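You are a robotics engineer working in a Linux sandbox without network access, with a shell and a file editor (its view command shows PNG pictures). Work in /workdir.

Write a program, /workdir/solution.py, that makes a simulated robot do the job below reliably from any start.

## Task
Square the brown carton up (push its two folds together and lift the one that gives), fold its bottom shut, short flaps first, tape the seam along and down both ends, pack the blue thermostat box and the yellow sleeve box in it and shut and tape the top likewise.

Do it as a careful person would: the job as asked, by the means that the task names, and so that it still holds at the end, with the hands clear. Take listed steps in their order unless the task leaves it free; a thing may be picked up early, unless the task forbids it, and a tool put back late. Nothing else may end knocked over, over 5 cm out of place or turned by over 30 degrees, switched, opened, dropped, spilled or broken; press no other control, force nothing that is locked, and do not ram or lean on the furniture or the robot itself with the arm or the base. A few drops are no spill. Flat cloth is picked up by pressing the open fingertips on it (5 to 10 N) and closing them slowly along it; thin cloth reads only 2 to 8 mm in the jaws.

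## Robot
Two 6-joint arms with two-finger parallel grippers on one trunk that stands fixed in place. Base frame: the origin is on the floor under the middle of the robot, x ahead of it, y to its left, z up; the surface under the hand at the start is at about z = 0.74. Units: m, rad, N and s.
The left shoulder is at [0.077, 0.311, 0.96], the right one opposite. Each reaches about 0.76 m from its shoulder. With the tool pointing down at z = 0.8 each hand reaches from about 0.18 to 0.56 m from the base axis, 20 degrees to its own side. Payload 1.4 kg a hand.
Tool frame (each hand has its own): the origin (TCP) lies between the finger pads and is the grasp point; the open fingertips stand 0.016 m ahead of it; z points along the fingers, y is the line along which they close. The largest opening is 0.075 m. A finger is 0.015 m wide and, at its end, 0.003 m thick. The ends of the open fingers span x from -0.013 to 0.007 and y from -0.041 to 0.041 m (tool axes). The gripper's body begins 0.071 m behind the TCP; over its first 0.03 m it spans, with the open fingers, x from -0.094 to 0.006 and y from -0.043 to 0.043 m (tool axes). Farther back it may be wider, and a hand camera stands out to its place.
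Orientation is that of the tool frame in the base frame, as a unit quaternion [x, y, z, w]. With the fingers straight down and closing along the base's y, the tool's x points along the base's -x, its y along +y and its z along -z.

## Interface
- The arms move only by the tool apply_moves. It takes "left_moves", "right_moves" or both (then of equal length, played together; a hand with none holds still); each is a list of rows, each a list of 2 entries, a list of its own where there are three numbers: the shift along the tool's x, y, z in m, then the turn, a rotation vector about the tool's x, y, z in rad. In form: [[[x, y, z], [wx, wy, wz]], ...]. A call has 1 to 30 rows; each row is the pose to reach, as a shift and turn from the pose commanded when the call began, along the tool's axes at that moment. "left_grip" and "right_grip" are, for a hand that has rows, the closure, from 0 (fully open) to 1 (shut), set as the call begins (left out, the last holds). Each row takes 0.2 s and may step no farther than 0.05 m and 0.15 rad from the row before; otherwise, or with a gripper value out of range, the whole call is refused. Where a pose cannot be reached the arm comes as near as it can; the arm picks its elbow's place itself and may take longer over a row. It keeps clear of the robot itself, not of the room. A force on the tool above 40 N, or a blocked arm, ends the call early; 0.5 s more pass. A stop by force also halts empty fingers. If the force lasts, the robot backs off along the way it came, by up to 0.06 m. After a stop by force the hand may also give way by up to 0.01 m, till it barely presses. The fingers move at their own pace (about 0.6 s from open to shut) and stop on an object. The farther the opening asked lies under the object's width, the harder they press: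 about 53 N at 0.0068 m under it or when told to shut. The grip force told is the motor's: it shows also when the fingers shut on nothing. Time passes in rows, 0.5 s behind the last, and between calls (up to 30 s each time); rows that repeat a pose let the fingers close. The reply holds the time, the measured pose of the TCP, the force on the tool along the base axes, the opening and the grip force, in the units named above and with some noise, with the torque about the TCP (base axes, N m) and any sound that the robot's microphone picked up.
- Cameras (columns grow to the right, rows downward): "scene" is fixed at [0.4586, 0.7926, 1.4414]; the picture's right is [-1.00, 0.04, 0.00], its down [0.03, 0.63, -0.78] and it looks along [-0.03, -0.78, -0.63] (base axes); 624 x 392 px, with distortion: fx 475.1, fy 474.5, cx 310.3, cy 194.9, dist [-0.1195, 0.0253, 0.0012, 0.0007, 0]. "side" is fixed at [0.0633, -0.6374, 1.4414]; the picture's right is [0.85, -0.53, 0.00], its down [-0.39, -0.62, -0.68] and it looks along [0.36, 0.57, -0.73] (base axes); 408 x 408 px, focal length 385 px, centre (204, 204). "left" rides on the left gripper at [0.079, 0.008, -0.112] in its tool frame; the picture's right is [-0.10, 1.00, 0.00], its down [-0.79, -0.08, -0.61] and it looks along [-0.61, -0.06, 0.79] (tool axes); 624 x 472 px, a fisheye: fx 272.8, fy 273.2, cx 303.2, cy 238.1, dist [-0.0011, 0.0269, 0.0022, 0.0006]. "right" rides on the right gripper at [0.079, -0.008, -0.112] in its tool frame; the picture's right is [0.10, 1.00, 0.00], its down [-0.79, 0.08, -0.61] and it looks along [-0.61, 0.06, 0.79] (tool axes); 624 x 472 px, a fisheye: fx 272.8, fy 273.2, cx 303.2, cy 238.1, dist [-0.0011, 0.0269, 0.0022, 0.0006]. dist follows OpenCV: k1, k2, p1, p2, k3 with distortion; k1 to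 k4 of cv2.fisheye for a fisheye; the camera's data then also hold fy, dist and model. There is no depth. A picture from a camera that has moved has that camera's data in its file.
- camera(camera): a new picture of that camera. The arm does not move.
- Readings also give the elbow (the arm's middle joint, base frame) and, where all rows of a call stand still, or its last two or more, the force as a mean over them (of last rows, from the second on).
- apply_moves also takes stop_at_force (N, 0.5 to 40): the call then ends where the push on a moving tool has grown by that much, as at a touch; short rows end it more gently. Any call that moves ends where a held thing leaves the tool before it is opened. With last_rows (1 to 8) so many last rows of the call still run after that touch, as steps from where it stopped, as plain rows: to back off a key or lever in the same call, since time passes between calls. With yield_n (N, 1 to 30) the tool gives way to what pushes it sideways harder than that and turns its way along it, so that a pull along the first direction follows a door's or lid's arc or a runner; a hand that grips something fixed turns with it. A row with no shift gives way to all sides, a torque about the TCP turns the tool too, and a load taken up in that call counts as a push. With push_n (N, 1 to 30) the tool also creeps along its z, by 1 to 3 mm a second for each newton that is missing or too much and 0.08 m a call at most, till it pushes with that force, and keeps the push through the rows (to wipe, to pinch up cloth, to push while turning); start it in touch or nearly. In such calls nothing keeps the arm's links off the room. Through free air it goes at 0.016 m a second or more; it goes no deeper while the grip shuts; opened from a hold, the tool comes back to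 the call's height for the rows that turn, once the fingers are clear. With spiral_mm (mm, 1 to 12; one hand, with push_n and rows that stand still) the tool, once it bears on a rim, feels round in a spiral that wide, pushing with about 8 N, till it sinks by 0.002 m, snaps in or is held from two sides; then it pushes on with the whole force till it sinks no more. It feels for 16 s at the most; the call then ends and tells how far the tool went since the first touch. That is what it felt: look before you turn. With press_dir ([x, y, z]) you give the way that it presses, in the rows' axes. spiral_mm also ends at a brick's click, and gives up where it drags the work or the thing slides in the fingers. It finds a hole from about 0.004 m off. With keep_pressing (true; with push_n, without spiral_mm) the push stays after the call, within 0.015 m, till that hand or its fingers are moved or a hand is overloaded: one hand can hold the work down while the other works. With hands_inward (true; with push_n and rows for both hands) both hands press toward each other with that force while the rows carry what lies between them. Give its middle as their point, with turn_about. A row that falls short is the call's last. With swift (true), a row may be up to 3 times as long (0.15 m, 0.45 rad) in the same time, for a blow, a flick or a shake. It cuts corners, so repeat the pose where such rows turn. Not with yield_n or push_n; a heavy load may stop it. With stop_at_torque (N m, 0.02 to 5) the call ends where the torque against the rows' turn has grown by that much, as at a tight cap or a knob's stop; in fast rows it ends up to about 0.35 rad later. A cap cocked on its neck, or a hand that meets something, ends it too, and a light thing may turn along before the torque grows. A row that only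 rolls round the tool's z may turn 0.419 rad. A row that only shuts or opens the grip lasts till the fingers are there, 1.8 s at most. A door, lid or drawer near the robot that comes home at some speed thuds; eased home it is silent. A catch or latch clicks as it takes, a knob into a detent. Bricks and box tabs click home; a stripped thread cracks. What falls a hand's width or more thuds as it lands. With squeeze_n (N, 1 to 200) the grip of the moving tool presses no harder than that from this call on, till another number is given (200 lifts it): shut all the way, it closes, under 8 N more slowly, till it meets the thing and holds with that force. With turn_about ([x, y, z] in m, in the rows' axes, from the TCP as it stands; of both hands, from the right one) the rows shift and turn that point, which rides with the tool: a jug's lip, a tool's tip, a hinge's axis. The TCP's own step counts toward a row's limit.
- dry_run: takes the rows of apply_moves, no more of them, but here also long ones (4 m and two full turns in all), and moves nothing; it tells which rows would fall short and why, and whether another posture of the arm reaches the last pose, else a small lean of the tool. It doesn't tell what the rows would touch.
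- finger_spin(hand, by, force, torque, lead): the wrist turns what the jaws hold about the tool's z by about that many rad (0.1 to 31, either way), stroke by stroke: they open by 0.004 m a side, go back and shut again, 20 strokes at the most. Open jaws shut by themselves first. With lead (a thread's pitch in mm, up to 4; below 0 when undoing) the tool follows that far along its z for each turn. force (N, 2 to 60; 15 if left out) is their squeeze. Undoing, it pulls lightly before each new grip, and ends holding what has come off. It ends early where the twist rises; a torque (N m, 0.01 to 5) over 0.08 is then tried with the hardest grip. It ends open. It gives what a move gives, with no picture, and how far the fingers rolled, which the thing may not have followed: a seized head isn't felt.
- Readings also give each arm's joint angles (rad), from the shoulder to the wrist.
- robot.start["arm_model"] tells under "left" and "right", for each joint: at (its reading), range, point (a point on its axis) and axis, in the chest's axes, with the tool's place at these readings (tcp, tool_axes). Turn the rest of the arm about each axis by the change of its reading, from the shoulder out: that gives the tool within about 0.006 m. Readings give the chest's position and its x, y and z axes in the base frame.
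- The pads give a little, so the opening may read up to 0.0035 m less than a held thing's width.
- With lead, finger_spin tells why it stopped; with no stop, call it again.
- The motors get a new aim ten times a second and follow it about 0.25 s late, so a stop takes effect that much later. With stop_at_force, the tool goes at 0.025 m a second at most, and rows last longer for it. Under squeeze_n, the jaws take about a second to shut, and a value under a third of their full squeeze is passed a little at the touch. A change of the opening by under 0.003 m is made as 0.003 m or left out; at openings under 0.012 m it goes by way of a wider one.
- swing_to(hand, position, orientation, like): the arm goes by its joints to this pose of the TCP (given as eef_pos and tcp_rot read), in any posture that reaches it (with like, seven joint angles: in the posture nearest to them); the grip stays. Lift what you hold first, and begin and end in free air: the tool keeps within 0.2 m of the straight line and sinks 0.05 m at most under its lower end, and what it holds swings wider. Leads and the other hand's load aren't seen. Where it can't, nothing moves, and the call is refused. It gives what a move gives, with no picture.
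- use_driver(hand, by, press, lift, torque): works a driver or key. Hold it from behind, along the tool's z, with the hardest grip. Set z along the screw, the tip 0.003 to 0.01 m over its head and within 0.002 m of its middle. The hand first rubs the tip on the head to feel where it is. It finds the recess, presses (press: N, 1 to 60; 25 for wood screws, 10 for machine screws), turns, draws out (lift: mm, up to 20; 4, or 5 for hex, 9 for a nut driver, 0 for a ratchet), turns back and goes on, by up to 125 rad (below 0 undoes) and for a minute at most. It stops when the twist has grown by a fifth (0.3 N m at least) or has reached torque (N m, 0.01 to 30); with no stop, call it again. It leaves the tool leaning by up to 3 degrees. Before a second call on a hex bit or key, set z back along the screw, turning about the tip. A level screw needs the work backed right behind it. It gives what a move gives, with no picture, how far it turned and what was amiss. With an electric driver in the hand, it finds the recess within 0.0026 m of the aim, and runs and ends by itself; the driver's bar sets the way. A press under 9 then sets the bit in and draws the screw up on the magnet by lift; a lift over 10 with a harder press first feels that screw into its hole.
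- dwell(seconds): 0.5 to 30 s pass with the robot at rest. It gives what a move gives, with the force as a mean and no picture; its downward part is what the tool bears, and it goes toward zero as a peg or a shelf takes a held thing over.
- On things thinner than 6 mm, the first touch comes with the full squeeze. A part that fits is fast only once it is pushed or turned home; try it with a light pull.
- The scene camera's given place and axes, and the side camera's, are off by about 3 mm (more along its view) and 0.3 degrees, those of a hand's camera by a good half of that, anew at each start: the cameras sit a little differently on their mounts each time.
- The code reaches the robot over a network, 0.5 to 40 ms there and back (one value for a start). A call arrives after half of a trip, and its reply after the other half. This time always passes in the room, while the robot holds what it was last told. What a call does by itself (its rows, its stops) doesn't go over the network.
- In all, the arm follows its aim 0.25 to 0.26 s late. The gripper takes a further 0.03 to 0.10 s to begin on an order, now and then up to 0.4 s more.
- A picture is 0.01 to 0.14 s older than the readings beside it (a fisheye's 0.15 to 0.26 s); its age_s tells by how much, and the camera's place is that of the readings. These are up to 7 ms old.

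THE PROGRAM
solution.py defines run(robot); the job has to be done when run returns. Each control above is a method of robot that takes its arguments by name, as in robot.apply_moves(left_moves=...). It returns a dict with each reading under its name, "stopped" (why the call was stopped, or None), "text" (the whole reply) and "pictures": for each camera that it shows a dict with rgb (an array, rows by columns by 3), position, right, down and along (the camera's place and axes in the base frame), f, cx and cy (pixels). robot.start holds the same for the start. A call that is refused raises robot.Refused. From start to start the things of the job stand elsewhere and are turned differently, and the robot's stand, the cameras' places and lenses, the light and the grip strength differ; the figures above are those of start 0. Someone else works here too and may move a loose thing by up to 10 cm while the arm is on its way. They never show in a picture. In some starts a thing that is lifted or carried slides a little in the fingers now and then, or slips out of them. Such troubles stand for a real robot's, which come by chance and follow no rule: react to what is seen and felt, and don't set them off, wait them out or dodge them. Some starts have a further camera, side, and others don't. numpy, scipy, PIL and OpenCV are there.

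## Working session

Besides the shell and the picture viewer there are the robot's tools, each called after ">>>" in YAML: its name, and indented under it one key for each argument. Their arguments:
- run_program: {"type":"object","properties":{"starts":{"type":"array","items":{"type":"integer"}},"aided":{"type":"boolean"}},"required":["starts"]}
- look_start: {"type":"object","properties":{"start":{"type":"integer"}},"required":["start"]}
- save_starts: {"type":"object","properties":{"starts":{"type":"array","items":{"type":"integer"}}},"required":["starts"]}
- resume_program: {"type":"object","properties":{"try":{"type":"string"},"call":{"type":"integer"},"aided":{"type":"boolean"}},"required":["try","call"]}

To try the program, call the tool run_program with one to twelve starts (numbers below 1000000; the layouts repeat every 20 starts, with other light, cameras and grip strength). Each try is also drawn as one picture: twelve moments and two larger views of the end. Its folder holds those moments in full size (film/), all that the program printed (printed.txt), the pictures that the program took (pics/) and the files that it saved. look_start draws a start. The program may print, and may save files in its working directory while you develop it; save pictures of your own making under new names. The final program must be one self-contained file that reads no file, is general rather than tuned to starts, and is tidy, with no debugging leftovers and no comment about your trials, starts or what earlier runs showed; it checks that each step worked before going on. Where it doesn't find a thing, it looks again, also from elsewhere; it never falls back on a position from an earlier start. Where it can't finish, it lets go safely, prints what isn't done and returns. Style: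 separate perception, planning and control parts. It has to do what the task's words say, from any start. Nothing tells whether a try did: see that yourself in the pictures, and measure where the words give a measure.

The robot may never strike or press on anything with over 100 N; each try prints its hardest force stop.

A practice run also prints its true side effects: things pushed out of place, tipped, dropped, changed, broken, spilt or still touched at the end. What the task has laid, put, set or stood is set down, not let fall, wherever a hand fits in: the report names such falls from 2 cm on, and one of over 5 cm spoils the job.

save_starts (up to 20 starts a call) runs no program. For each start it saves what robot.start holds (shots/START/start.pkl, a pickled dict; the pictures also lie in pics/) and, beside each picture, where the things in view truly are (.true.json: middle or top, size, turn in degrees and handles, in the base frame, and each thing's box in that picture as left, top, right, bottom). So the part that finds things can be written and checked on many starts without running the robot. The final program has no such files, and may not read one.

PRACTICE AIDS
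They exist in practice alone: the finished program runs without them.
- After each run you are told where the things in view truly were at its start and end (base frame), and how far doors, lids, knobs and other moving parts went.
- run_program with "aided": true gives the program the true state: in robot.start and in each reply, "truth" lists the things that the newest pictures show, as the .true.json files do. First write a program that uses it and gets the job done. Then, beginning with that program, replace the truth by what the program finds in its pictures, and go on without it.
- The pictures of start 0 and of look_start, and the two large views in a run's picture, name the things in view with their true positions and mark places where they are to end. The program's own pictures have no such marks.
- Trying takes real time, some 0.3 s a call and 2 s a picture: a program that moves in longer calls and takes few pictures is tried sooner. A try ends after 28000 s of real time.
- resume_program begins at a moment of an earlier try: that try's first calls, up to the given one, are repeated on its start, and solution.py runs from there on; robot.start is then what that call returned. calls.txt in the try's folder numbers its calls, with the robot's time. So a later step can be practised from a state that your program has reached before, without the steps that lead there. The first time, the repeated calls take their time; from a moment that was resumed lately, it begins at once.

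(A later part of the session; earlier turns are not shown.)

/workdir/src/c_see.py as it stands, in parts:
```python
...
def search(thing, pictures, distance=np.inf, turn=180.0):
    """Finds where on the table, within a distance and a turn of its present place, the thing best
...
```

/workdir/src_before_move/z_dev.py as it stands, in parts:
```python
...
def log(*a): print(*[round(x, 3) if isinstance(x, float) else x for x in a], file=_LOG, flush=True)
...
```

>>> run_program:
  starts: [1102,1107,1108,1110,1111,1112,1116,1117]
  aided: true

```text
start 1102: the program ran to its end; ended at 1166 s after 666 calls; force stops 0; side effects: none; picture: runs/088_start1102/film.png
truly, at the start (base frame, m): brown carton middle [0.476, -0.274, 0.742], turned -94.0 degrees; blue thermostat box middle [0.399, -0.067, 0.76], turned 34.0 degrees; brown carton inside top [0.432, -0.271, 0.818], turned -94.0 degrees; yellow sleeve box middle [0.58, 0.017, 0.76], turned 80.0 degrees; brown carton left bottom flap middle [0.393, -0.239, 0.748], turned to 0.0 degrees (shut 90.0, open 0.0); brown carton front bottom flap middle [0.387, -0.268, 0.742], turned to 0.0 degrees (shut 90.0, open 0.0); brown carton left wall middle [0.478, -0.244, 0.748], turned to 2.0 degrees (shut 90.0, open 0.0); brown carton back bottom flap middle [0.378, -0.418, 0.751], turned to 0.0 degrees (shut 90.0, open 0.0); brown carton right bottom flap middle [0.38, -0.448, 0.744], turned to -0.0 degrees (shut 90.0, open 0.0); brown carton back wall middle [0.466, -0.424, 0.751], turned to 178.0 degrees (shut 90.0, open 0.0); brown carton left top flap middle [0.563, -0.249, 0.748], turned to 0.0 degrees (shut 90.0, open 0.0); brown carton front top flap middle [0.565, -0.28, 0.742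], turned to 0.0 degrees (shut 90.0, open 0.0); brown carton back top flap middle [0.555, -0.429, 0.751], turned to 0.0 degrees (shut 90.0, open 0.0)
truly, at the end (base frame, m): brown carton middle [0.455, -0.079, 0.792], turned -56.0 degrees; brown carton right top flap middle [0.429, -0.179, 0.839], turned to 90.0 degrees (shut 90.0, open 0.0); brown carton back top flap middle [0.359, -0.144, 0.843], turned to 90.3 degrees (shut 90.0, open 0.0); brown carton back wall middle [0.327, -0.165, 0.792], turned to 90.4 degrees (shut 90.0, open 0.0); brown carton right wall middle [0.45, -0.211, 0.792], turned to 89.6 degrees (shut 90.0, open 0.0); red tape gun middle [0.484, -0.685, 0.769], turned 11.0 degrees; brown carton back bottom flap middle [0.359, -0.144, 0.742], turned to 90.0 degrees (shut 90.0, open 0.0); brown carton front top flap middle [0.423, -0.1, 0.843], turned to 90.3 degrees (shut 90.0, open 0.0); brown carton left top flap middle [0.353, -0.065, 0.839], turned to 90.0 degrees (shut 90.0, open 0.0)
truly, parts that move: brown carton left bottom flap turns from 90 (shut) to 0 (open) degrees: 0 at the start, 0 to 105.2 on the way, 89.7 at the end; brown carton front bottom flap turns from 90 (shut) to 0 (open) degrees: 0 at the start, -1.5 to 90.3 on the way, 90 at the end; brown carton left wall turns from 90 (shut) to 0 (open) degrees: 2 at the start, 2 to 132.7 on the way, 89.6 at the end; brown carton back bottom flap turns from 90 (shut) to 0 (open) degrees: 0 at the start, -23.3 to 90.3 on the way, 90 at the end; brown carton right bottom flap turns from 90 (shut) to 0 (open) degrees: -0 at the start, -0 to 101 on the way, 89.7 at the end; brown carton back wall turns from 90 (shut) to 0 (open) degrees: 178 at the start, 47.3 to 178 on the way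, 90.4 at the end; brown carton left top flap turns from 90 (shut) to 0 (open) degrees: 0 at the start, -1.3 to 98.1 on the way, 90 at the end; brown carton front top flap turns from 90 (shut) to 0 (open) degrees: 0 at the start, -17.1 to 90.3 on the way, 90.3 at the end

start 1107: the program ran to its end; ended at 512 s after 294 calls; force stops 0; side effects: pk thermostats on the floor; pk sleeves on the floor; picture: runs/088_start1107/film.png
truly, at the start (base frame, m): brown carton middle [0.381, -0.248, 0.742], turned -60.0 degrees; blue thermostat box middle [0.63, -0.067, 0.76], turned -34.0 degrees; brown carton inside top [0.342, -0.271, 0.818], turned -60.0 degrees; yellow sleeve box middle [0.441, -0.027, 0.76], turned 6.0 degrees; brown carton left bottom flap middle [0.292, -0.265, 0.748], turned to 0.0 degrees (shut 90.0, open 0.0); brown carton front bottom flap middle [0.304, -0.293, 0.742], turned to 0.0 degrees (shut 90.0, open 0.0); brown carton left wall middle [0.365, -0.222, 0.748], turned to 2.0 degrees (shut 90.0, open 0.0); brown carton left top flap middle [0.439, -0.18, 0.748], turned to 0.0 degrees (shut 90.0, open 0.0); brown carton back bottom flap middle [0.379, -0.423, 0.751], turned to 0.0 degrees (shut 90.0, open 0.0); brown carton front top flap middle [0.457, -0.204, 0.742], turned to 0.0 degrees (shut 90.0, open 0.0); brown carton back wall middle [0.456, -0.378, 0.751], turned to 178.0 degrees (shut 90.0, open 0.0); brown carton back top flap middle [0.533, -0.334, 0.751], turned to 0.0 degrees (shut 90.0, open 0.0)
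truly, at the end (base frame, m): blue thermostat box middle [-0.112, 0.483, 0.027], turned -77.0 degrees
truly, parts that move: brown carton left bottom flap turns from 90 (shut) to 0 (open) degrees: 0 at the start, 0 to 104.7 on the way, 88.3 at the end; brown carton front bottom flap turns from 90 (shut) to 0 (open) degrees: 0 at the start, -1.2 to 75.7 on the way, 56.7 at the end; brown carton left wall turns from 90 (shut) to 0 (open) degrees: 2 at the start, 2 to 133.4 on the way, 88.7 at the end; brown carton left top flap turns from 90 (shut) to 0 (open) degrees: 0 at the start, -1.4 to 0 on the way, -1.1 at the end; brown carton back bottom flap turns from 90 (shut) to 0 (open) degrees: 0 at the start, -24 to 8.7 on the way, -0.9 at the end; brown carton front top flap turns from 90 (shut) to 0 (open) degrees: 0 at the start, 0 to 11.4 on the way, 1 at the end; brown carton back wall turns from 90 (shut) to 0 (open) degrees: 178 at the start, 46.6 to 178 on the way, 91.3 at the end; brown carton back top flap turns from 90 (shut) to 0 (open) degrees: 0 at the start, 0 to 1.9 on the way, 1.1 at the end
failed in fold_flaps Trouble('the carton is not to be seen')

start 1108: the program ran to its end; ended at 853 s after 492 calls; force stops 0; side effects: pk sleeves on the floor; pk sleeves was dropped, not set down; picture: runs/088_start1108/film.png
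truly, at the start (base frame, m): brown carton middle [0.483, -0.261, 0.742], turned -85.0 degrees; blue thermostat box middle [0.458, -0.029, 0.76], turned -123.0 degrees; brown carton inside top [0.438, -0.265, 0.818], turned -85.0 degrees; yellow sleeve box middle [0.642, -0.093, 0.76], turned -179.0 degrees; brown carton front bottom flap middle [0.394, -0.268, 0.742], turned to 0.0 degrees (shut 90.0, open 0.0); brown carton left bottom flap middle [0.396, -0.238, 0.748], turned to 0.0 degrees (shut 90.0, open 0.0); brown carton back bottom flap middle [0.406, -0.418, 0.751], turned to 0.0 degrees (shut 90.0, open 0.0); brown carton right bottom flap middle [0.412, -0.447, 0.744], turned to -0.0 degrees (shut 90.0, open 0.0); brown carton left wall middle [0.48, -0.231, 0.748], turned to 2.0 degrees (shut 90.0, open 0.0); brown carton back wall middle [0.495, -0.411, 0.751], turned to 178.0 degrees (shut 90.0, open 0.0); brown carton right wall middle [0.497, -0.441, 0.744], turned to 2.0 degrees (shut 90.0, open 0.0); brown carton left top flap middle [0.565, -0.225, 0.748], turned to 0.0 degrees (shut 90.0, open 0.0); brown carton front top flap middle [0.571, -0.254, 0.742], turned to 0.0 degrees (shut 90.0, open 0.0); brown carton back top flap middle [0.583, -0.404, 0.751], turned to 0.0 degrees (shut 90.0, open 0.0); brown carton right top flap middle [0.582, -0.434, 0.744], turned to -0.0 degrees (shut 90.0, open 0.0); red tape gun middle [0.532, -0.645, 0.769], turned -11.0 degrees
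truly, at the end (base frame, m): brown carton middle [0.441, -0.092, 0.792], turned -85.0 degrees; blue thermostat box middle [0.497, 0.203, 0.76], turned 180.0 degrees; yellow sleeve box middle [0.458, 0.371, 0.027], turned -171.0 degrees; brown carton left top flap middle [0.356, 0.009, 0.877], turned to -1.3 degrees (shut 90.0, open 0.0); brown carton left wall middle [0.356, 0.008, 0.792], turned to 89.6 degrees (shut 90.0, open 0.0); brown carton front top flap middle [0.442, -0.092, 0.881], turned to -0.9 degrees (shut 90.0, open 0.0); brown carton left bottom flap middle [0.359, -0.03, 0.746], turned to 89.8 degrees (shut 90.0, open 0.0); brown carton back top flap middle [0.289, -0.105, 0.881], turned to 1.2 degrees (shut 90.0, open 0.0); brown carton front bottom flap middle [0.403, -0.095, 0.742], turned to 90.1 degrees (shut 90.0, open 0.0); brown carton back wall middle [0.288, -0.105, 0.792], turned to 90.4 degrees (shut 90.0, open 0.0); brown carton back bottom flap middle [0.326, -0.102, 0.742], turned to 90.1 degrees (shut 90.0, open 0.0); brown carton right top flap middle [0.373, -0.205, 0.877], turned to 1.0 degrees (shut 90.0, open 0.0); brown carton right bottom flap middle [0.37, -0.167, 0.746], turned to 89.8 degrees (shut 90.0, open 0.0); brown carton right wall middle [0.373, -0.205, 0.792], turned to 89.6 degrees (shut 90.0, open 0.0)
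truly, parts that move: brown carton front bottom flap turns from 90 (shut) to 0 (open) degrees: 0 at the start, -0.2 to 90.3 on the way, 90.1 at the end; brown carton left bottom flap turns from 90 (shut) to 0 (open) degrees: 0 at the start, 0 to 101.8 on the way, 89.8 at the end; brown carton back bottom flap turns from 90 (shut) to 0 (open) degrees: 0 at the start, -24.3 to 90.3 on the way, 90.1 at the end; brown carton right bottom flap turns from 90 (shut) to 0 (open) degrees: -0 at the start, -1.1 to 98.5 on the way, 89.8 at the end; brown carton left wall turns from 90 (shut) to 0 (open) degrees: 2 at the start, 2 to 131.8 on the way, 89.6 at the end; brown carton back wall turns from 90 (shut) to 0 (open) degrees: 178 at the start, 48.2 to 178 on the way, 90.4 at the end; brown carton right wall turns from 90 (shut) to 0 (open) degrees: 2 at the start, 2 to 131.8 on the way, 89.6 at the end; brown carton left top flap turns from 90 (shut) to 0 (open) degrees: 0 at the start, -1.8 to 0.1 on the way, -1.3 at the end
failed in pack Trouble('the yellow sleeve box is not to be seen')

start 1110: the program ran to its end; ended at 699 s after 409 calls; force stops 0; side effects: pk thermostats was dropped, not set down; pk sleeves was dropped, not set down; blue thermostat box was let fall 22 cm into its place; yellow sleeve box was let fall 7 cm into its place; picture: runs/088_start1110/film.png
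truly, at the start (base frame, m): brown carton middle [0.343, -0.192, 0.742], turned -74.0 degrees; blue thermostat box middle [0.449, 0.044, 0.76], turned -178.0 degrees; brown carton inside top [0.3, -0.204, 0.818], turned -74.0 degrees; yellow sleeve box middle [0.391, 0.171, 0.76], turned 54.0 degrees; brown carton left wall middle [0.335, -0.163, 0.748], turned to 2.0 degrees (shut 90.0, open 0.0); brown carton left bottom flap middle [0.253, -0.186, 0.748], turned to 0.0 degrees (shut 90.0, open 0.0); brown carton front bottom flap middle [0.257, -0.216, 0.742], turned to 0.0 degrees (shut 90.0, open 0.0); brown carton left top flap middle [0.417, -0.14, 0.748], turned to 0.0 degrees (shut 90.0, open 0.0); brown carton front top flap middle [0.428, -0.168, 0.742], turned to 0.0 degrees (shut 90.0, open 0.0); brown carton back wall middle [0.383, -0.337, 0.751], turned to 178.0 degrees (shut 90.0, open 0.0); brown carton back bottom flap middle [0.298, -0.36, 0.751], turned to 0.0 degrees (shut 90.0, open 0.0); brown carton back top flap middle [0.469, -0.313, 0.751], turned to 0.0 degrees (shut 90.0, open 0.0); brown carton right bottom flap middle [0.309, -0.388, 0.744], turned to -0.0 degrees (shut 90.0, open 0.0); red tape gun middle [0.386, -0.523, 0.769], turned 19.0 degrees; leaflet middle [0.71, -0.196, 0.873], turned -93.0 degrees
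truly, at the end (base frame, m): brown carton middle [0.436, 0.019, 0.792], turned -69.0 degrees; blue thermostat box middle [0.435, 0.139, 0.76], turned 103.0 degrees; brown carton inside top [0.364, -0.009, 0.748], turned -69.0 degrees; yellow sleeve box middle [0.366, -0.009, 0.767], turned -69.0 degrees; brown carton front top flap middle [0.435, 0.019, 0.881], turned to 0.7 degrees (shut 90.0, open 0.0); brown carton left top flap middle [0.325, 0.092, 0.877], turned to -1.5 degrees (shut 90.0, open 0.0); brown carton back top flap middle [0.293, -0.037, 0.881], turned to 1.2 degrees (shut 90.0, open 0.0); brown carton right top flap middle [0.402, -0.108, 0.877], turned to 0.9 degrees (shut 90.0, open 0.0); brown carton left wall middle [0.326, 0.091, 0.792], turned to 89.6 degrees (shut 90.0, open 0.0); brown carton front bottom flap middle [0.4, 0.005, 0.742], turned to 90.0 degrees (shut 90.0, open 0.0); brown carton left bottom flap middle [0.34, 0.055, 0.745], turned to 89.7 degrees (shut 90.0, open 0.0); brown carton back wall middle [0.293, -0.037, 0.792], turned to 90.4 degrees (shut 90.0, open 0.0); brown carton right wall middle [0.402, -0.109, 0.792], turned to 89.6 degrees (shut 90.0, open 0.0); brown carton back bottom flap middle [0.328, -0.023, 0.742], turned to 90.0 degrees (shut 90.0, open 0.0); brown carton right bottom flap middle [0.389, -0.073, 0.745], turned to 89.7 degrees (shut 90.0, open 0.0); red tape gun middle [0.39, -0.585, 0.769], turned 34.0 degrees
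truly, parts that move: brown carton left wall turns from 90 (shut) to 0 (open) degrees: 2 at the start, 2 to 129.8 on the way, 89.6 at the end; brown carton left bottom flap turns from 90 (shut) to 0 (open) degrees: 0 at the start, 0 to 98.7 on the way, 89.7 at the end; brown carton front bottom flap turns from 90 (shut) to 0 (open) degrees: 0 at the start, -1.5 to 90.2 on the way, 90 at the end; brown carton left top flap turns from 90 (shut) to 0 (open) degrees: 0 at the start, -1.5 to 0 on the way, -1.5 at the end; brown carton front top flap turns from 90 (shut) to 0 (open) degrees: 0 at the start, -0.3 to 4.3 on the way, 0.7 at the end; brown carton back wall turns from 90 (shut) to 0 (open) degrees: 178 at the start, 50.2 to 178 on the way, 90.4 at the end; brown carton back bottom flap turns from 90 (shut) to 0 (open) degrees: 0 at the start, -22.1 to 90.1 on the way, 90 at the end; brown carton back top flap turns from 90 (shut) to 0 (open) degrees: 0 at the start, -0.4 to 6.5 on the way, 1.2 at the end
failed in pack Stopped('injected slip')

start 1111: the program ran to its end; ended at 1041 s after 592 calls; force stops 0; side effects: pk sleeves was dropped, not set down; yellow sleeve box was let fall 14 cm into its place; picture: runs/088_start1111/film.png
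truly, at the start (base frame, m): brown carton middle [0.465, -0.143, 0.742], turned -101.0 degrees; blue thermostat box middle [0.558, 0.046, 0.76], turned -148.0 degrees; brown carton inside top [0.422, -0.134, 0.818], turned -101.0 degrees; yellow sleeve box middle [0.498, 0.218, 0.76], turned 41.0 degrees; brown carton front bottom flap middle [0.378, -0.126, 0.742], turned to 0.0 degrees (shut 90.0, open 0.0); brown carton left bottom flap middle [0.388, -0.097, 0.748], turned to 0.0 degrees (shut 90.0, open 0.0); brown carton back bottom flap middle [0.35, -0.273, 0.751], turned to 0.0 degrees (shut 90.0, open 0.0); brown carton right bottom flap middle [0.348, -0.303, 0.744], turned to -0.0 degrees (shut 90.0, open 0.0); brown carton left wall middle [0.471, -0.113, 0.748], turned to 2.0 degrees (shut 90.0, open 0.0); brown carton back wall middle [0.437, -0.29, 0.751], turned to 178.0 degrees (shut 90.0, open 0.0); brown carton right wall middle [0.431, -0.32, 0.744], turned to 2.0 degrees (shut 90.0, open 0.0); brown carton left top flap middle [0.554, -0.129, 0.748], turned to 0.0 degrees (shut 90.0, open 0.0); brown carton front top flap middle [0.553, -0.159, 0.742], turned to 0.0 degrees (shut 90.0, open 0.0); brown carton back top flap middle [0.524, -0.307, 0.751], turned to 0.0 degrees (shut 90.0, open 0.0); brown carton right top flap middle [0.515, -0.335, 0.744], turned to -0.0 degrees (shut 90.0, open 0.0); leaflet middle [0.769, -0.25, 0.873], turned -90.0 degrees
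truly, at the end (base frame, m): brown carton middle [0.455, -0.057, 0.792], turned -57.0 degrees; red tape gun middle [0.431, -0.592, 0.769], turned 10.0 degrees; brown carton right top flap middle [0.429, -0.157, 0.839], turned to 89.9 degrees (shut 90.0, open 0.0); brown carton right wall middle [0.45, -0.189, 0.792], turned to 89.6 degrees (shut 90.0, open 0.0); brown carton back wall middle [0.327, -0.142, 0.792], turned to 90.4 degrees (shut 90.0, open 0.0); brown carton back top flap middle [0.359, -0.121, 0.843], turned to 90.1 degrees (shut 90.0, open 0.0); brown carton back bottom flap middle [0.359, -0.121, 0.742], turned to 90.0 degrees (shut 90.0, open 0.0); brown carton front top flap middle [0.423, -0.078, 0.843], turned to 90.2 degrees (shut 90.0, open 0.0)
truly, parts that move: brown carton front bottom flap turns from 90 (shut) to 0 (open) degrees: 0 at the start, -1 to 90.3 on the way, 90 at the end; brown carton left bottom flap turns from 90 (shut) to 0 (open) degrees: 0 at the start, 0 to 102.6 on the way, 89.7 at the end; brown carton back bottom flap turns from 90 (shut) to 0 (open) degrees: 0 at the start, -23.8 to 90.3 on the way, 90 at the end; brown carton right bottom flap turns from 90 (shut) to 0 (open) degrees: -0 at the start, -1.8 to 98.4 on the way, 89.7 at the end; brown carton left wall turns from 90 (shut) to 0 (open) degrees: 2 at the start, 2 to 134.1 on the way, 89.6 at the end; brown carton back wall turns from 90 (shut) to 0 (open) degrees: 178 at the start, 45.9 to 178 on the way, 90.4 at the end; brown carton right wall turns from 90 (shut) to 0 (open) degrees: 2 at the start, 2 to 134.1 on the way, 89.6 at the end; brown carton left top flap turns from 90 (shut) to 0 (open) degrees: 0 at the start, -1.9 to 98.1 on the way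, 89.9 at the end

start 1112: the program ran to its end; ended at 251 s after 172 calls; force stops 0; side effects: none; picture: runs/088_start1112/film.png
truly, at the start (base frame, m): brown carton middle [0.345, -0.226, 0.742], turned -102.0 degrees; blue thermostat box middle [0.278, 0.025, 0.76], turned 143.0 degrees; brown carton inside top [0.301, -0.217, 0.818], turned -102.0 degrees; yellow sleeve box middle [0.502, 0.158, 0.76], turned -85.0 degrees; brown carton left wall middle [0.351, -0.196, 0.748], turned to 2.0 degrees (shut 90.0, open 0.0); brown carton left bottom flap middle [0.268, -0.179, 0.748], turned to 0.0 degrees (shut 90.0, open 0.0); brown carton front bottom flap middle [0.258, -0.208, 0.742], turned to 0.0 degrees (shut 90.0, open 0.0); brown carton back wall middle [0.315, -0.373, 0.751], turned to 178.0 degrees (shut 90.0, open 0.0); brown carton back bottom flap middle [0.228, -0.355, 0.751], turned to 0.0 degrees (shut 90.0, open 0.0); brown carton left top flap middle [0.434, -0.213, 0.748], turned to 0.0 degrees (shut 90.0, open 0.0); brown carton front top flap middle [0.432, -0.244, 0.742], turned to 0.0 degrees (shut 90.0, open 0.0); brown carton right wall middle [0.309, -0.402, 0.744], turned to 2.0 degrees (shut 90.0, open 0.0); brown carton right bottom flap middle [0.226, -0.385, 0.744], turned to -0.0 degrees (shut 90.0, open 0.0); brown carton back top flap middle [0.402, -0.391, 0.751], turned to 0.0 degrees (shut 90.0, open 0.0); brown carton right top flap middle [0.392, -0.419, 0.744], turned to -0.0 degrees (shut 90.0, open 0.0); leaflet middle [0.602, -0.258, 0.873], turned -105.0 degrees
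truly, at the end (base frame, m): brown carton middle [0.295, -0.103, 0.742], turned -87.0 degrees; blue thermostat box middle [0.336, 0.205, 0.76], turned -180.0 degrees; yellow sleeve box middle [0.496, 0.203, 0.76], turned 0.0 degrees; brown carton back bottom flap middle [0.211, -0.171, 0.889], turned to -11.2 degrees (shut 90.0, open 0.0); brown carton back wall middle [0.299, -0.166, 0.881], turned to 115.2 degrees (shut 90.0, open 0.0); brown carton left bottom flap middle [0.206, -0.033, 0.812], turned to 0.0 degrees (shut 90.0, open 0.0); brown carton right bottom flap middle [0.219, -0.246, 0.811], turned to -0.0 degrees (shut 90.0, open 0.0); brown carton front bottom flap middle [0.207, -0.108, 0.742], turned to 0.7 degrees (shut 90.0, open 0.0); brown carton left wall middle [0.291, -0.028, 0.812], turned to 64.8 degrees (shut 90.0, open 0.0); brown carton right wall middle [0.304, -0.241, 0.811], turned to 64.8 degrees (shut 90.0, open 0.0); brown carton left top flap middle [0.376, -0.023, 0.812], turned to -0.2 degrees (shut 90.0, open 0.0); brown carton back top flap middle [0.388, -0.161, 0.881], turned to 0.1 degrees (shut 90.0, open 0.0); brown carton right top flap middle [0.388, -0.235, 0.811], turned to 1.2 degrees (shut 90.0, open 0.0); brown carton front top flap middle [0.384, -0.098, 0.742], turned to 1.1 degrees (shut 90.0, open 0.0); leaflet middle [0.602, -0.258, 0.873], turned -105.0 degrees
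truly, parts that move: brown carton left wall turns from 90 (shut) to 0 (open) degrees: 2 at the start, 2 to 130.6 on the way, 64.8 at the end; brown carton left bottom flap turns from 90 (shut) to 0 (open) degrees: 0 at the start, 0 to 0 on the way, 0 at the end; brown carton front bottom flap turns from 90 (shut) to 0 (open) degrees: 0 at the start, 0 to 0.7 on the way, 0.7 at the end; brown carton back wall turns from 90 (shut) to 0 (open) degrees: 178 at the start, 49.4 to 178 on the way, 115.2 at the end; brown carton back bottom flap turns from 90 (shut) to 0 (open) degrees: 0 at the start, -36.1 to 0 on the way, -11.2 at the end; brown carton left top flap turns from 90 (shut) to 0 (open) degrees: 0 at the start, -0.2 to 0 on the way, -0.2 at the end; brown carton front top flap turns from 90 (shut) to 0 (open) degrees: 0 at the start, 0 to 4.6 on the way, 1.1 at the end; brown carton right wall turns from 90 (shut) to 0 (open) degrees: 2 at the start, 2 to 130.6 on the way, 64.8 at the end
failed in stand_bottom_up Stopped('a move stops again and again')

start 1116: the program ran to its end; ended at 889 s after 509 calls; force stops 0; side effects: none; picture: runs/088_start1116/film.png
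truly, at the start (base frame, m): brown carton middle [0.423, -0.257, 0.742], turned -121.0 degrees; blue thermostat box middle [0.394, -0.022, 0.76], turned 124.0 degrees; brown carton inside top [0.385, -0.233, 0.818], turned -121.0 degrees; yellow sleeve box middle [0.606, 0.042, 0.76], turned -168.0 degrees; brown carton left bottom flap middle [0.366, -0.187, 0.748], turned to 0.0 degrees (shut 90.0, open 0.0); brown carton front bottom flap middle [0.347, -0.21, 0.742], turned to 0.0 degrees (shut 90.0, open 0.0); brown carton back bottom flap middle [0.27, -0.339, 0.751], turned to 0.0 degrees (shut 90.0, open 0.0); brown carton left wall middle [0.439, -0.231, 0.748], turned to 2.0 degrees (shut 90.0, open 0.0); brown carton back wall middle [0.346, -0.385, 0.751], turned to 178.0 degrees (shut 90.0, open 0.0); brown carton right bottom flap middle [0.257, -0.366, 0.744], turned to -0.0 degrees (shut 90.0, open 0.0); brown carton left top flap middle [0.512, -0.275, 0.748], turned to 0.0 degrees (shut 90.0, open 0.0); brown carton front top flap middle [0.499, -0.303, 0.742], turned to 0.0 degrees (shut 90.0, open 0.0); brown carton back top flap middle [0.421, -0.431, 0.751], turned to 0.0 degrees (shut 90.0, open 0.0)
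truly, at the end (base frame, m): brown carton middle [0.444, -0.056, 0.792], turned -55.0 degrees; brown carton right top flap middle [0.421, -0.157, 0.839], turned to 90.0 degrees (shut 90.0, open 0.0); brown carton back wall middle [0.319, -0.145, 0.792], turned to 90.5 degrees (shut 90.0, open 0.0); brown carton back top flap middle [0.351, -0.123, 0.843], turned to 90.3 degrees (shut 90.0, open 0.0); brown carton right wall middle [0.443, -0.188, 0.792], turned to 89.5 degrees (shut 90.0, open 0.0); red tape gun middle [0.466, -0.696, 0.769], turned -6.0 degrees; brown carton back bottom flap middle [0.351, -0.123, 0.742], turned to 90.0 degrees (shut 90.0, open 0.0); brown carton front top flap middle [0.413, -0.078, 0.843], turned to 90.3 degrees (shut 90.0, open 0.0)
truly, parts that move: brown carton left bottom flap turns from 90 (shut) to 0 (open) degrees: 0 at the start, 0 to 103.5 on the way, 89.7 at the end; brown carton front bottom flap turns from 90 (shut) to 0 (open) degrees: 0 at the start, -1.5 to 90.3 on the way, 90 at the end; brown carton back bottom flap turns from 90 (shut) to 0 (open) degrees: 0 at the start, -22.3 to 90.3 on the way, 90 at the end; brown carton left wall turns from 90 (shut) to 0 (open) degrees: 2 at the start, 2 to 132.3 on the way, 89.5 at the end; brown carton back wall turns from 90 (shut) to 0 (open) degrees: 178 at the start, 47.7 to 178 on the way, 90.5 at the end; brown carton right bottom flap turns from 90 (shut) to 0 (open) degrees: -0 at the start, -2.4 to 99.3 on the way, 89.7 at the end; brown carton left top flap turns from 90 (shut) to 0 (open) degrees: 0 at the start, -1.4 to 97.7 on the way, 90 at the end; brown carton front top flap turns from 90 (shut) to 0 (open) degrees: 0 at the start, -45.5 to 90.3 on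 the way, 90.3 at the end

start 1117: the program ran to its end; ended at 1046 s after 590 calls; force stops 1, the hardest at 55 N; side effects: none; picture: runs/088_start1117/film.png
truly, at the start (base frame, m): brown carton middle [0.445, -0.255, 0.742], turned -90.0 degrees; blue thermostat box middle [0.609, -0.119, 0.76], turned -86.0 degrees; brown carton inside top [0.4, -0.255, 0.818], turned -90.0 degrees; yellow sleeve box middle [0.482, 0.125, 0.76], turned -111.0 degrees; brown carton left bottom flap middle [0.36, -0.225, 0.748], turned to 0.0 degrees (shut 90.0, open 0.0); brown carton front bottom flap middle [0.356, -0.255, 0.742], turned to 0.0 degrees (shut 90.0, open 0.0); brown carton back bottom flap middle [0.356, -0.405, 0.751], turned to 0.0 degrees (shut 90.0, open 0.0); brown carton left wall middle [0.445, -0.225, 0.748], turned to 2.0 degrees (shut 90.0, open 0.0); brown carton back wall middle [0.445, -0.405, 0.751], turned to 178.0 degrees (shut 90.0, open 0.0); brown carton left top flap middle [0.53, -0.225, 0.748], turned to 0.0 degrees (shut 90.0, open 0.0); brown carton front top flap middle [0.534, -0.255, 0.742], turned to 0.0 degrees (shut 90.0, open 0.0); brown carton back top flap middle [0.534, -0.405, 0.751], turned to 0.0 degrees (shut 90.0, open 0.0)
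truly, at the end (base frame, m): brown carton middle [0.477, -0.095, 0.792], turned -61.0 degrees; brown carton right top flap middle [0.444, -0.193, 0.839], turned to 90.0 degrees (shut 90.0, open 0.0); brown carton back wall middle [0.344, -0.172, 0.792], turned to 90.5 degrees (shut 90.0, open 0.0); brown carton back top flap middle [0.377, -0.153, 0.843], turned to 90.3 degrees (shut 90.0, open 0.0); brown carton right wall middle [0.463, -0.226, 0.792], turned to 89.5 degrees (shut 90.0, open 0.0); red tape gun middle [0.489, -0.691, 0.769], turned 12.0 degrees; brown carton back bottom flap middle [0.377, -0.153, 0.742], turned to 90.0 degrees (shut 90.0, open 0.0); brown carton front top flap middle [0.444, -0.114, 0.843], turned to 90.3 degrees (shut 90.0, open 0.0); brown carton left top flap middle [0.377, -0.073, 0.839], turned to 90.0 degrees (shut 90.0, open 0.0)
truly, parts that move: brown carton left bottom flap turns from 90 (shut) to 0 (open) degrees: 0 at the start, 0 to 102.1 on the way, 89.7 at the end; brown carton front bottom flap turns from 90 (shut) to 0 (open) degrees: 0 at the start, -0.7 to 90.3 on the way, 90 at the end; brown carton back bottom flap turns from 90 (shut) to 0 (open) degrees: 0 at the start, -24 to 90.3 on the way, 90 at the end; brown carton left wall turns from 90 (shut) to 0 (open) degrees: 2 at the start, 2 to 134.7 on the way, 89.5 at the end; brown carton back wall turns from 90 (shut) to 0 (open) degrees: 178 at the start, 45.3 to 178 on the way, 90.5 at the end; brown carton left top flap turns from 90 (shut) to 0 (open) degrees: 0 at the start, -0.9 to 98.3 on the way, 90 at the end; brown carton front top flap turns from 90 (shut) to 0 (open) degrees: 0 at the start, -33.5 to 90.3 on the way, 90.3 at the end; brown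 carton back top flap turns from 90 (shut) to 0 (open) degrees: 0 at the start, -0.9 to 90.3 on the way, 90.3 at the end
```

```bash
cd /workdir; N=16 W=105 dev/sm 088 '!!' | grep -v "retry injected"
```

```text
start1102:
 s3 [50] !! INJECT box left [0.398 0.073 0.81 ]
 s3 [65] !! INJECT box left [0.396 0.072 0.793]
 s6 [163] !! INJECT card right [ 0.42 -0.024 1.011]
 s9 [311] !! retry the tape does not stick all along
 s11 [422] !! retry the arms have no room to take the blue thermostat box
 s11 [445] !! INJECT box left [0.275 0.157 0.805]
 s11 [472] !! retry the arms have no room to take the blue thermostat box
start1107:
 s8 [207] !! INJECT card left [0.315 0.003 0.929]
 s8 [233] !! retry the carton is not to be seen
 s8 [260] !! retry the carton is not to be seen
 s8 [288] !! retry the carton is not to be seen
 s8 [288] !! Trouble('the carton is not to be seen') 
start1108:
 s3 [46] !! INJECT box left [0.489 0.108 0.802]
 s9 [263] !! INJECT gun right [ 0.455 -0.172 1.14 ]
 s11 [396] !! INJECT box left [0.356 0.215 0.958]
 s11 [438] !! retry the yellow sleeve box is not to be seen
 s11 [456] !! retry the arms have no room to take the yellow sleeve box
 s11 [486] !! retry the yellow sleeve box is not to be seen
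 s11 [486] !! Trouble('the yellow sleeve box is not to be seen') 
start1110:
 s11 [300] !! INJECT box left [ 0.359 -0.008 0.853]
 s11 [337] !! INJECT box left [0.514 0.143 0.911]
 s11 [353] !! retry the arms have no room to take the blue thermostat box
 s11 [404] !! INJECT box left [0.433 0.088 0.991]
 s11 [406] !! Stopped('injected slip') 
start1111:
 s3 [45] !! INJECT box left [0.493 0.209 0.806]
 s9 [223] !! INJECT gun right [ 0.48 -0.217 1.11 ]
 s11 [399] !! INJECT box left [ 0.356 -0.013 0.818]
 s11 [439] !! INJECT box left [ 0.366 -0.011 0.98 ]
start1112:
 s6 [129] !! INJECT card right [ 0.273 -0.083 0.999]
 s6 [149] !! retry a move stops again and again
 s6 [159] !! retry a move stops again and again
 s6 [169] !! retry a move stops again and again
 s6 [169] !! Stopped('a move stops again and again') 
start1116:
 s3 [67] !! INJECT box left [0.536 0.128 0.806]
 s3 [85] !! INJECT box left [0.495 0.203 0.781]
 s3 [104] !! INJECT box left [0.528 0.156 0.806]
 s9 [302] !! INJECT gun right [ 0.38 -0.69 0.786]
start1117:
 s3 [68] !! retry a move stopped: stopped in row 7 (right hand): the held thing left the tool
 s3 [84] !! INJECT box right [ 0.529 -0.087 0.807]
 s8 [230] !! INJECT card right [ 0.407 -0.177 0.932]
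 s13 [443] !! INJECT card right [ 0.428 -0.084 0.873]
 s13 [462] !! retry a move stopped: stopped in row 11 (left hand): the force on the tool passed its limit
 s13 [468] !! retry a move stopped: out of reach
```

```bash
cd /workdir && W=150 N=40 dev/lg 088_start1107 204-222; dev/cl 088_start1107 205 226
```

```text
 [205] l [.296 0 .958] e[-1 0 -1] 1.2d F[-6 2 0] w.003
 [206] r [.38 -.105 1.036] e[-0 -2 -2] .6d F[-4 1 -2] w.000
 [207] l [.315 .003 .929] e[-0 0 3] 1.6d F[0 2 3] w.003
!! INJECT card left [.315 .003 .929]
 [208] l [.321 .048 .933] e[-2 0 2] 1.1d F[-1 -1 0] w.015
 [209] l [.321 .048 .934] e[-2 1 3] 1.5d F[-1 -0 0] w.003
!! retry injected slip
 [210] l [.321 .048 .935] e[-0 -0 1] 1.3d F[1 1 2] w.003
 [211] r [.38 -.106 1.035] e[-0 -1 -1] .2d F[4 1 2] w.000
 [212] l [.318 .049 .938] e[-2 1 4] 1.5d F[-3 0 6] w.029
 [213] l [.272 .469 1] e[2 -1 -0] .4d F[-0 1 -1] w.030
 TEXT ['heard: thud, thud, thud']
 [214] r [.27 -.47 .999] e[-0 0 -1] .6d F[2 -2 2] w.000
# [217] fit38 carton q=.00 sc0/69 le0/1 ri0/29 x=.357 y=-.086 yaw=10 near=44 left=48 far=-1 right=48 sway=-0 wall=88 sd20.0 l[262 -607 863] | 
 [218] l [.295 .082 1.004] e[-6 2 -1] .9d F[-3 -0 -0] w.030
 [220] r [.356 -.165 1.045] e[-4 -1 -1] .9d F[2 1 0] w.000
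# [223] fit39 carton q=.06 le0/95 ri14/79 sc0/38 si0/34 x=.313 y=.058 yaw=-25 near=44 far=-1 sway=-0 wall=91 sd10.7 l[281 -471 863] | 
 [224] l [.272 -.005 1.015] e[-7 2 -3] .9d F[-0 2 -3] w.030
 [226] r [.231 -.096 1.048] e[-2 1 -1] 1.1d F[2 3 3] w.000
```

```bash
cd /workdir && cat > dev/fl <<'E'
#!/usr/bin/env python3
# fl RUN i j k... -> v/a.png : film frames
import sys, glob, cv2, numpy as np
F = sorted(glob.glob('/workdir/runs/' + sys.argv[1] + '/film/*.png')); ims = []
for i in sys.argv[2:]:
    im = cv2.resize(cv2.imread(F[int(i)]), (470, 310), interpolation=cv2.INTER_AREA); cv2.putText(im, F[int(i)].split('/')[-1], (3, 16), 0, .55, (0, 0, 255), 2); ims.append(im)
ims += [ims[0] * 0] * (-len(ims) % 3)
cv2.imwrite('/workdir/v/a.png', np.vstack([np.hstack(ims[i:i + 3]) for i in range(0, len(ims), 3)]))
E
chmod +x dev/fl; dev/fl 088_start1107 6 7 8 9 10 11
```

```text
(no output)
```

View /workdir/v/a.png

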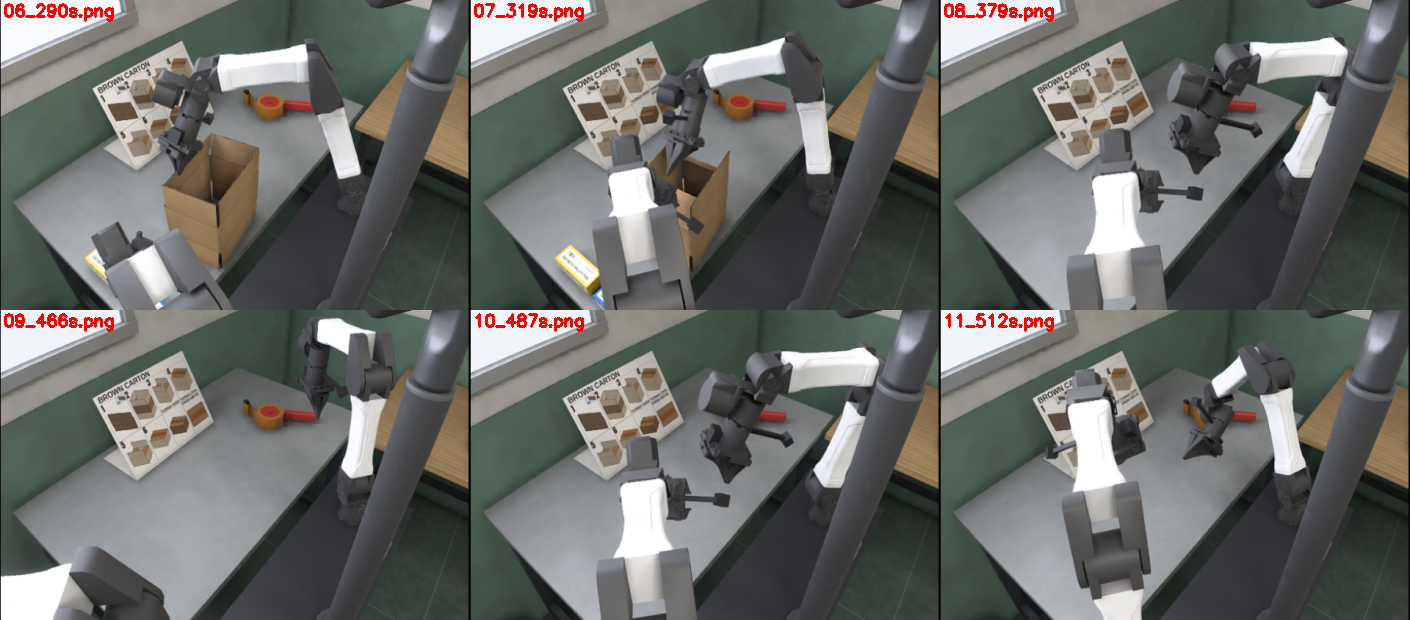

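```bash
cd /workdir && W=165 N=40 dev/lg 088_start1108 395-440 '#|!!|TEXT|inside|choose'; echo; W=165 N=40 dev/lg 088_start1102 395-475 '#|!!|TEXT|inside|choose' | cut -c1-125
```

```text
(no output)
```

```bash
cd /workdir && cat dev/lg; cat > dev/lq <<'E'
#!/bin/bash
# lq RUN a b [regex] : the non-move lines between two calls
awk -v a=$2 -v b=$3 '{if (match($0,/^[ #T]*\[[0-9]+\]/)) {c=$0; sub(/^[^[]*\[/,"",c); sub(/\].*/,"",c)} if (c+0>=a && c+0<=b) print}' /workdir/runs/$1/log.txt | grep -E "${4:-^#|!!|TEXT|^inside|^choose}" | sed -E 's/ +/ /g; s/0\.([0-9])/.\1/g; s/ (sc|le|ri|si)[0-9]+\/[0-9]+//g; s/; the commanded.*//' | uniq | cut -c1-${W:-125} | head -${N:-40}
E
chmod +x dev/lq; dev/lq 088_start1108 395 440; echo; dev/lq 088_start1102 400 475
```

```text
#!/bin/bash
# lg RUNDIR [step | a-b] [regex]   (N = most lines, default 45)
S=${2:-0-99}; A=${S%-*}; B=${S#*-}
awk -v a=$A -v b=$B '/^== step /{s=$3} s>=a && s<=b' /workdir/runs/$1/log.txt | grep -E "${3:-.}" | sed -E 's/([0-9])\. /\1 /g; s/([0-9])\.\]/\1]/g; s/ +/ /g; s/\[ /[/g; s/ \]/]/g; s/([[ =-])0\./\1./g' | cut -c1-${W:-190} | head -${N:-45}
!! INJECT box left [.356 .215 .958]
 TEXT ['heard: thud']
!! retry injected slip
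# [405] fit67 carton q=.94 x=.362 y=-.005 yaw=19 near=2 left=-2 far=-0 right=3 sd2.4 f[ 1 -2 0] n[ 1 -1 0] l[ 1 -1 0] r[ 2 -1
inside [-.662]
# [410] fit68 yellow q=.68 x=.360 y=.213 yaw=-32 sd3.0 err [ 0. -7. -20.] yaw -5.3 tilt 18
choose take the carton between them .017
choose take the carton between them .072
# [415] fit69 carton q=.83 x=.362 y=-.002 yaw=20 near=1 left=-3 far=-1 right=-2 sd1.6 f[0 1 0] n[0 2 0] l[0 1 0] r[2 2 0] | b
choose take the carton between them .017
choose take the carton between them .072
# [422] fit70 carton q=.87 x=.365 y=-.098 yaw=5 near=1 left=-4 far=-2 right=-3 sd1.6 f[2 1 0] n[2 1 0] l[2 1 0] r[2 1 0] | lw
choose move the yellow sleeve box .015
 TEXT ['heard: thud']
# [425] fit71 yellow q=.00 x=.360 y=.213 yaw=-32 sd2.0 err [ -98. -158. 733.] yaw -41.3 tilt 90
# [429] fit72 yellow q=.00 x=.360 y=.213 yaw=-32 sd2.0 err [ -98. -158. 733.] yaw -41.3 tilt 90
# [435] fit73 yellow q=.00 x=.360 y=.213 yaw=-32 sd2.0 err [ -98. -158. 733.] yaw -41.3 tilt 90

# [407] fit63 carton q=.87 x=.431 y=-.050 yaw=0 sd1.6 f[-1 0 0] n[-1 1 0] l[-1 1 1] r[-2 1 1] | bbf=90 fbf=90 lbf=90 lw=90
choose take the carton between them .014
choose take the carton between them .031
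# [412] fit64 carton q=.85 x=.429 y=-.051 yaw=0 sd1.6 f[-3 -1 0] n[-3 0 0] l[-3 0 1] r[-3 0 1] | bbf=90 fbf=90 lw=90
choose take the carton between them .015
choose take the carton between them .031
# [420] fit65 carton q=.92 x=.364 y=-.005 yaw=20 near=1 left=-1 far=0 right=-1 sd1.6 f[-1 0 0] n[-2 1 0] l[-1 0 0] r[-2 0 0] 
choose take the blue thermostat box .015
# [424] fit66 blue t q=.85 x=.279 y=.158 yaw=-1 sd2.7 err [-1. -1. 0.] yaw -.9 tilt 0
!! retry the arms have no room to take the blue thermostat box
choose draw back .059
choose take the carton between them .013
choose take the carton between them .073
# [432] fit67 carton q=.89 x=.364 y=-.003 yaw=20 near=1 left=-2 far=0 right=-4 sd1.6 f[-1 1 0] n[-2 2 0] l[-2 2 0] r[-2 2 0] 
choose take the carton between them .013
choose take the carton between them .073
# [439] fit68 carton q=.87 x=.365 y=-.099 yaw=5 near=1 left=-2 far=0 right=-4 sd1.6 f[-2 0 0] n[-2 1 0] l[-1 1 0] r[-2 1 0] |
choose move the blue thermostat box .015
# [442] fit69 blue t q=.95 x=.277 y=.158 yaw=-1 sd2.4 err [-3. -1. 0.] yaw -1.0 tilt 0
choose move the blue thermostat box .015
!! INJECT box left [.275 .157 .805]
!! retry injected slip
# [454] fit70 carton q=.91 x=.366 y=-.099 yaw=4 near=1 left=-0 far=-0 right=-3 sd1.8 f[0 0 0] n[-1 1 0] l[1 1 0] r[-1 1 0] | 
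inside [-.521]
# [459] fit71 blue t q=.87 x=.279 y=.163 yaw=-0 sd2.9 err [-2. 4. 0.] yaw -.4 tilt 0
choose take the blue thermostat box .017
choose take the carton between them .013
choose take the carton between them .073
# [464] fit72 carton q=.87 x=.365 y=-.099 yaw=5 near=1 left=-2 far=-0 right=-4 sd1.6 f[-2 0 0] n[-2 1 0] l[-1 0 0] r[-2 1 0] 
choose take the carton between them .013
choose take the carton between them .073
# [471] fit73 carton q=.85 x=.366 y=-.005 yaw=20 near=1 left=-2 far=-0 right=-6 sd1.6 f[-1 1 0] n[-2 2 0] l[-2 1 0] r[-2 1 0]
!! retry the arms have no room to take the blue thermostat box
choose draw back .033
choose take the carton between them .014
choose take the carton between them .073
```

```bash
cd /workdir; python3 - <<'E'
import glob,re,math
# consecutive table fits of a box or the gun that differ though it was not in a hand in between; carton: consecutive fits close in calls
for f in sorted(glob.glob('/workdir/runs/0[5-8]*/log.txt')):
    last={}; step=None; touched=False
    for l in open(f):
        if l.startswith('== step'): step=l.split()[2]
        if l.startswith(' [') and re.search(r'w0\.0(5\d|2[0-3]|4[0-2])',l): last={k:v for k,v in last.items() if k=='carton'}
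        if 'reach the' in l: last={}
        m=re.match(r'# \[(\d+)\] fit\d+ (\w+).* q=([\d.]+) .* x=(\S+) y=(\S+) yaw=(\S+)',l)
        if m and 'pitch' not in l and float(m[3])>.6:
            k,n,x,y=int(m[1]),m[2],float(m[4]),float(m[5])
            if n in last and math.hypot(x-last[n][1],y-last[n][2])>.022 and (n!='carton' or k-last[n][0]<=5 or int(step)<=2): print(f.split('/')[3],'s'+step,k,n,'%.0fmm'%(1e3*math.hypot(x-last[n][1],y-last[n][2])),end='; ')
            last[n]=(k,x,y)
E
echo; grep -B1 "held thing left" runs/0[5-8]*/log.txt | grep -A1 " w0.000$\|w0.00[0-9] " | grep TEXT | cut -d/ -f2 | uniq -c | tr '\n' ' '
```

```text
070_start2 s7 185 carton 28mm; 070_start5 s8 166 carton 24mm; 070_start5 s8 171 carton 22mm; 070_start5 s8 176 carton 23mm; 070_start5 s12 359 carton 41mm; 070_start5 s12 364 carton 38mm; 070_start5 s12 369 carton 38mm; 070_start5 s12 381 carton 113mm; 071_start2 s6 166 carton 35mm; 071_start2 s6 177 carton 27mm; 075_start3 s9 189 tape 26mm; 078_start11 s3 41 yellow 89mm; 078_start4 s3 64 blue 61mm; 078_start9 s11 313 blue 30mm; 086_start14 s14 375 tape 59mm; 088_start1117 s14 528 carton 23mm; 
      1 070_start3       2 075_start8       1 081_start12 
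```

```bash
cd /workdir && dev/lq 088_start1108 396 425 '^ \[|TEXT' | cut -c1-110; grep -E "^(40[3-9]|41[0-5]|42[0-5]) .*camera" runs/088_start1108/calls.txt | cut -d' ' -f1 | tr '\n' ' '; dev/pv 088_start1108 403 408 413 420
```

```text
 [396] t=715 l [.356 .215 .958] e[-3. 1. -0.] .2d F[-5. 2. -4.] w.053
 [397] t=717 l [.356 .215 .959] e[-3. 1. -0.] .3d F[ 0. -0. 1.] w.074
 TEXT ['heard: thud']
 [398] t=722 l [.356 .215 .959] e[-3. 1. -0.] .3d F[ 1. -0. 0.] w.000
 [399] t=723 l [.356 .215 .959] e[-3. 1. -0.] .3d F[ 1. 0. -0.] w.038
 [400] t=724 l [.354 .217 .959] e[-3. 1. -0.] .3d F[ 5. -2. 1.] w.038
 [401] t=725 r [ .344 -.268 1.034] e[-1. 2. 1.] .4d F[ 1. -0. 1.] w.000
 [402] t=728 l [ .362 -.006 .981] e[-2. 0. 1.] .3d F[-5. 5. -3.] w.066
 [407] t=731 l [.368 .281 .922] e[-3. 1. -1.] 1.1d F[5. 1. 0.] w.066
 [411] t=737 l [.307 .143 .817] e[-2. 3. -1.] .7d F[1. 0. 2.] w.000
 [412] t=741 r [ .407 -.154 .819] e[-5. -1. 1.] 1.0d F[-4. -0. 2.] w.000
 [416] t=745 l [.32 .11 .822] e[-10. 12. -13.] 4.6d F[-4. 15. 1.] w.000 r [ .399 -.112 .819] e[ 10. -12. -9.] 
 [417] t=748 l [.352 .02 .819] e[ -5. 16. -16.] 5.5d F[-1. 13. 5.] w.000 r [ .374 -.215 .816] e[ 7. -12. -13.]
 [419] t=751 l [.348 .056 .817] e[-1. 1. -2.] .5d F[ 3. -2. -2.] w.000 r [ .378 -.253 .818] e[ 1. 3. -1.] .7d 
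 [423] t=755 l [.358 .213 .838] e[-2. -0. -1.] .6d F[-4. 1. 0.] w.075
 TEXT ['heard: thud']
403 404 405 406 408 409 410 413 414 415 420 421 422 424 425 
```

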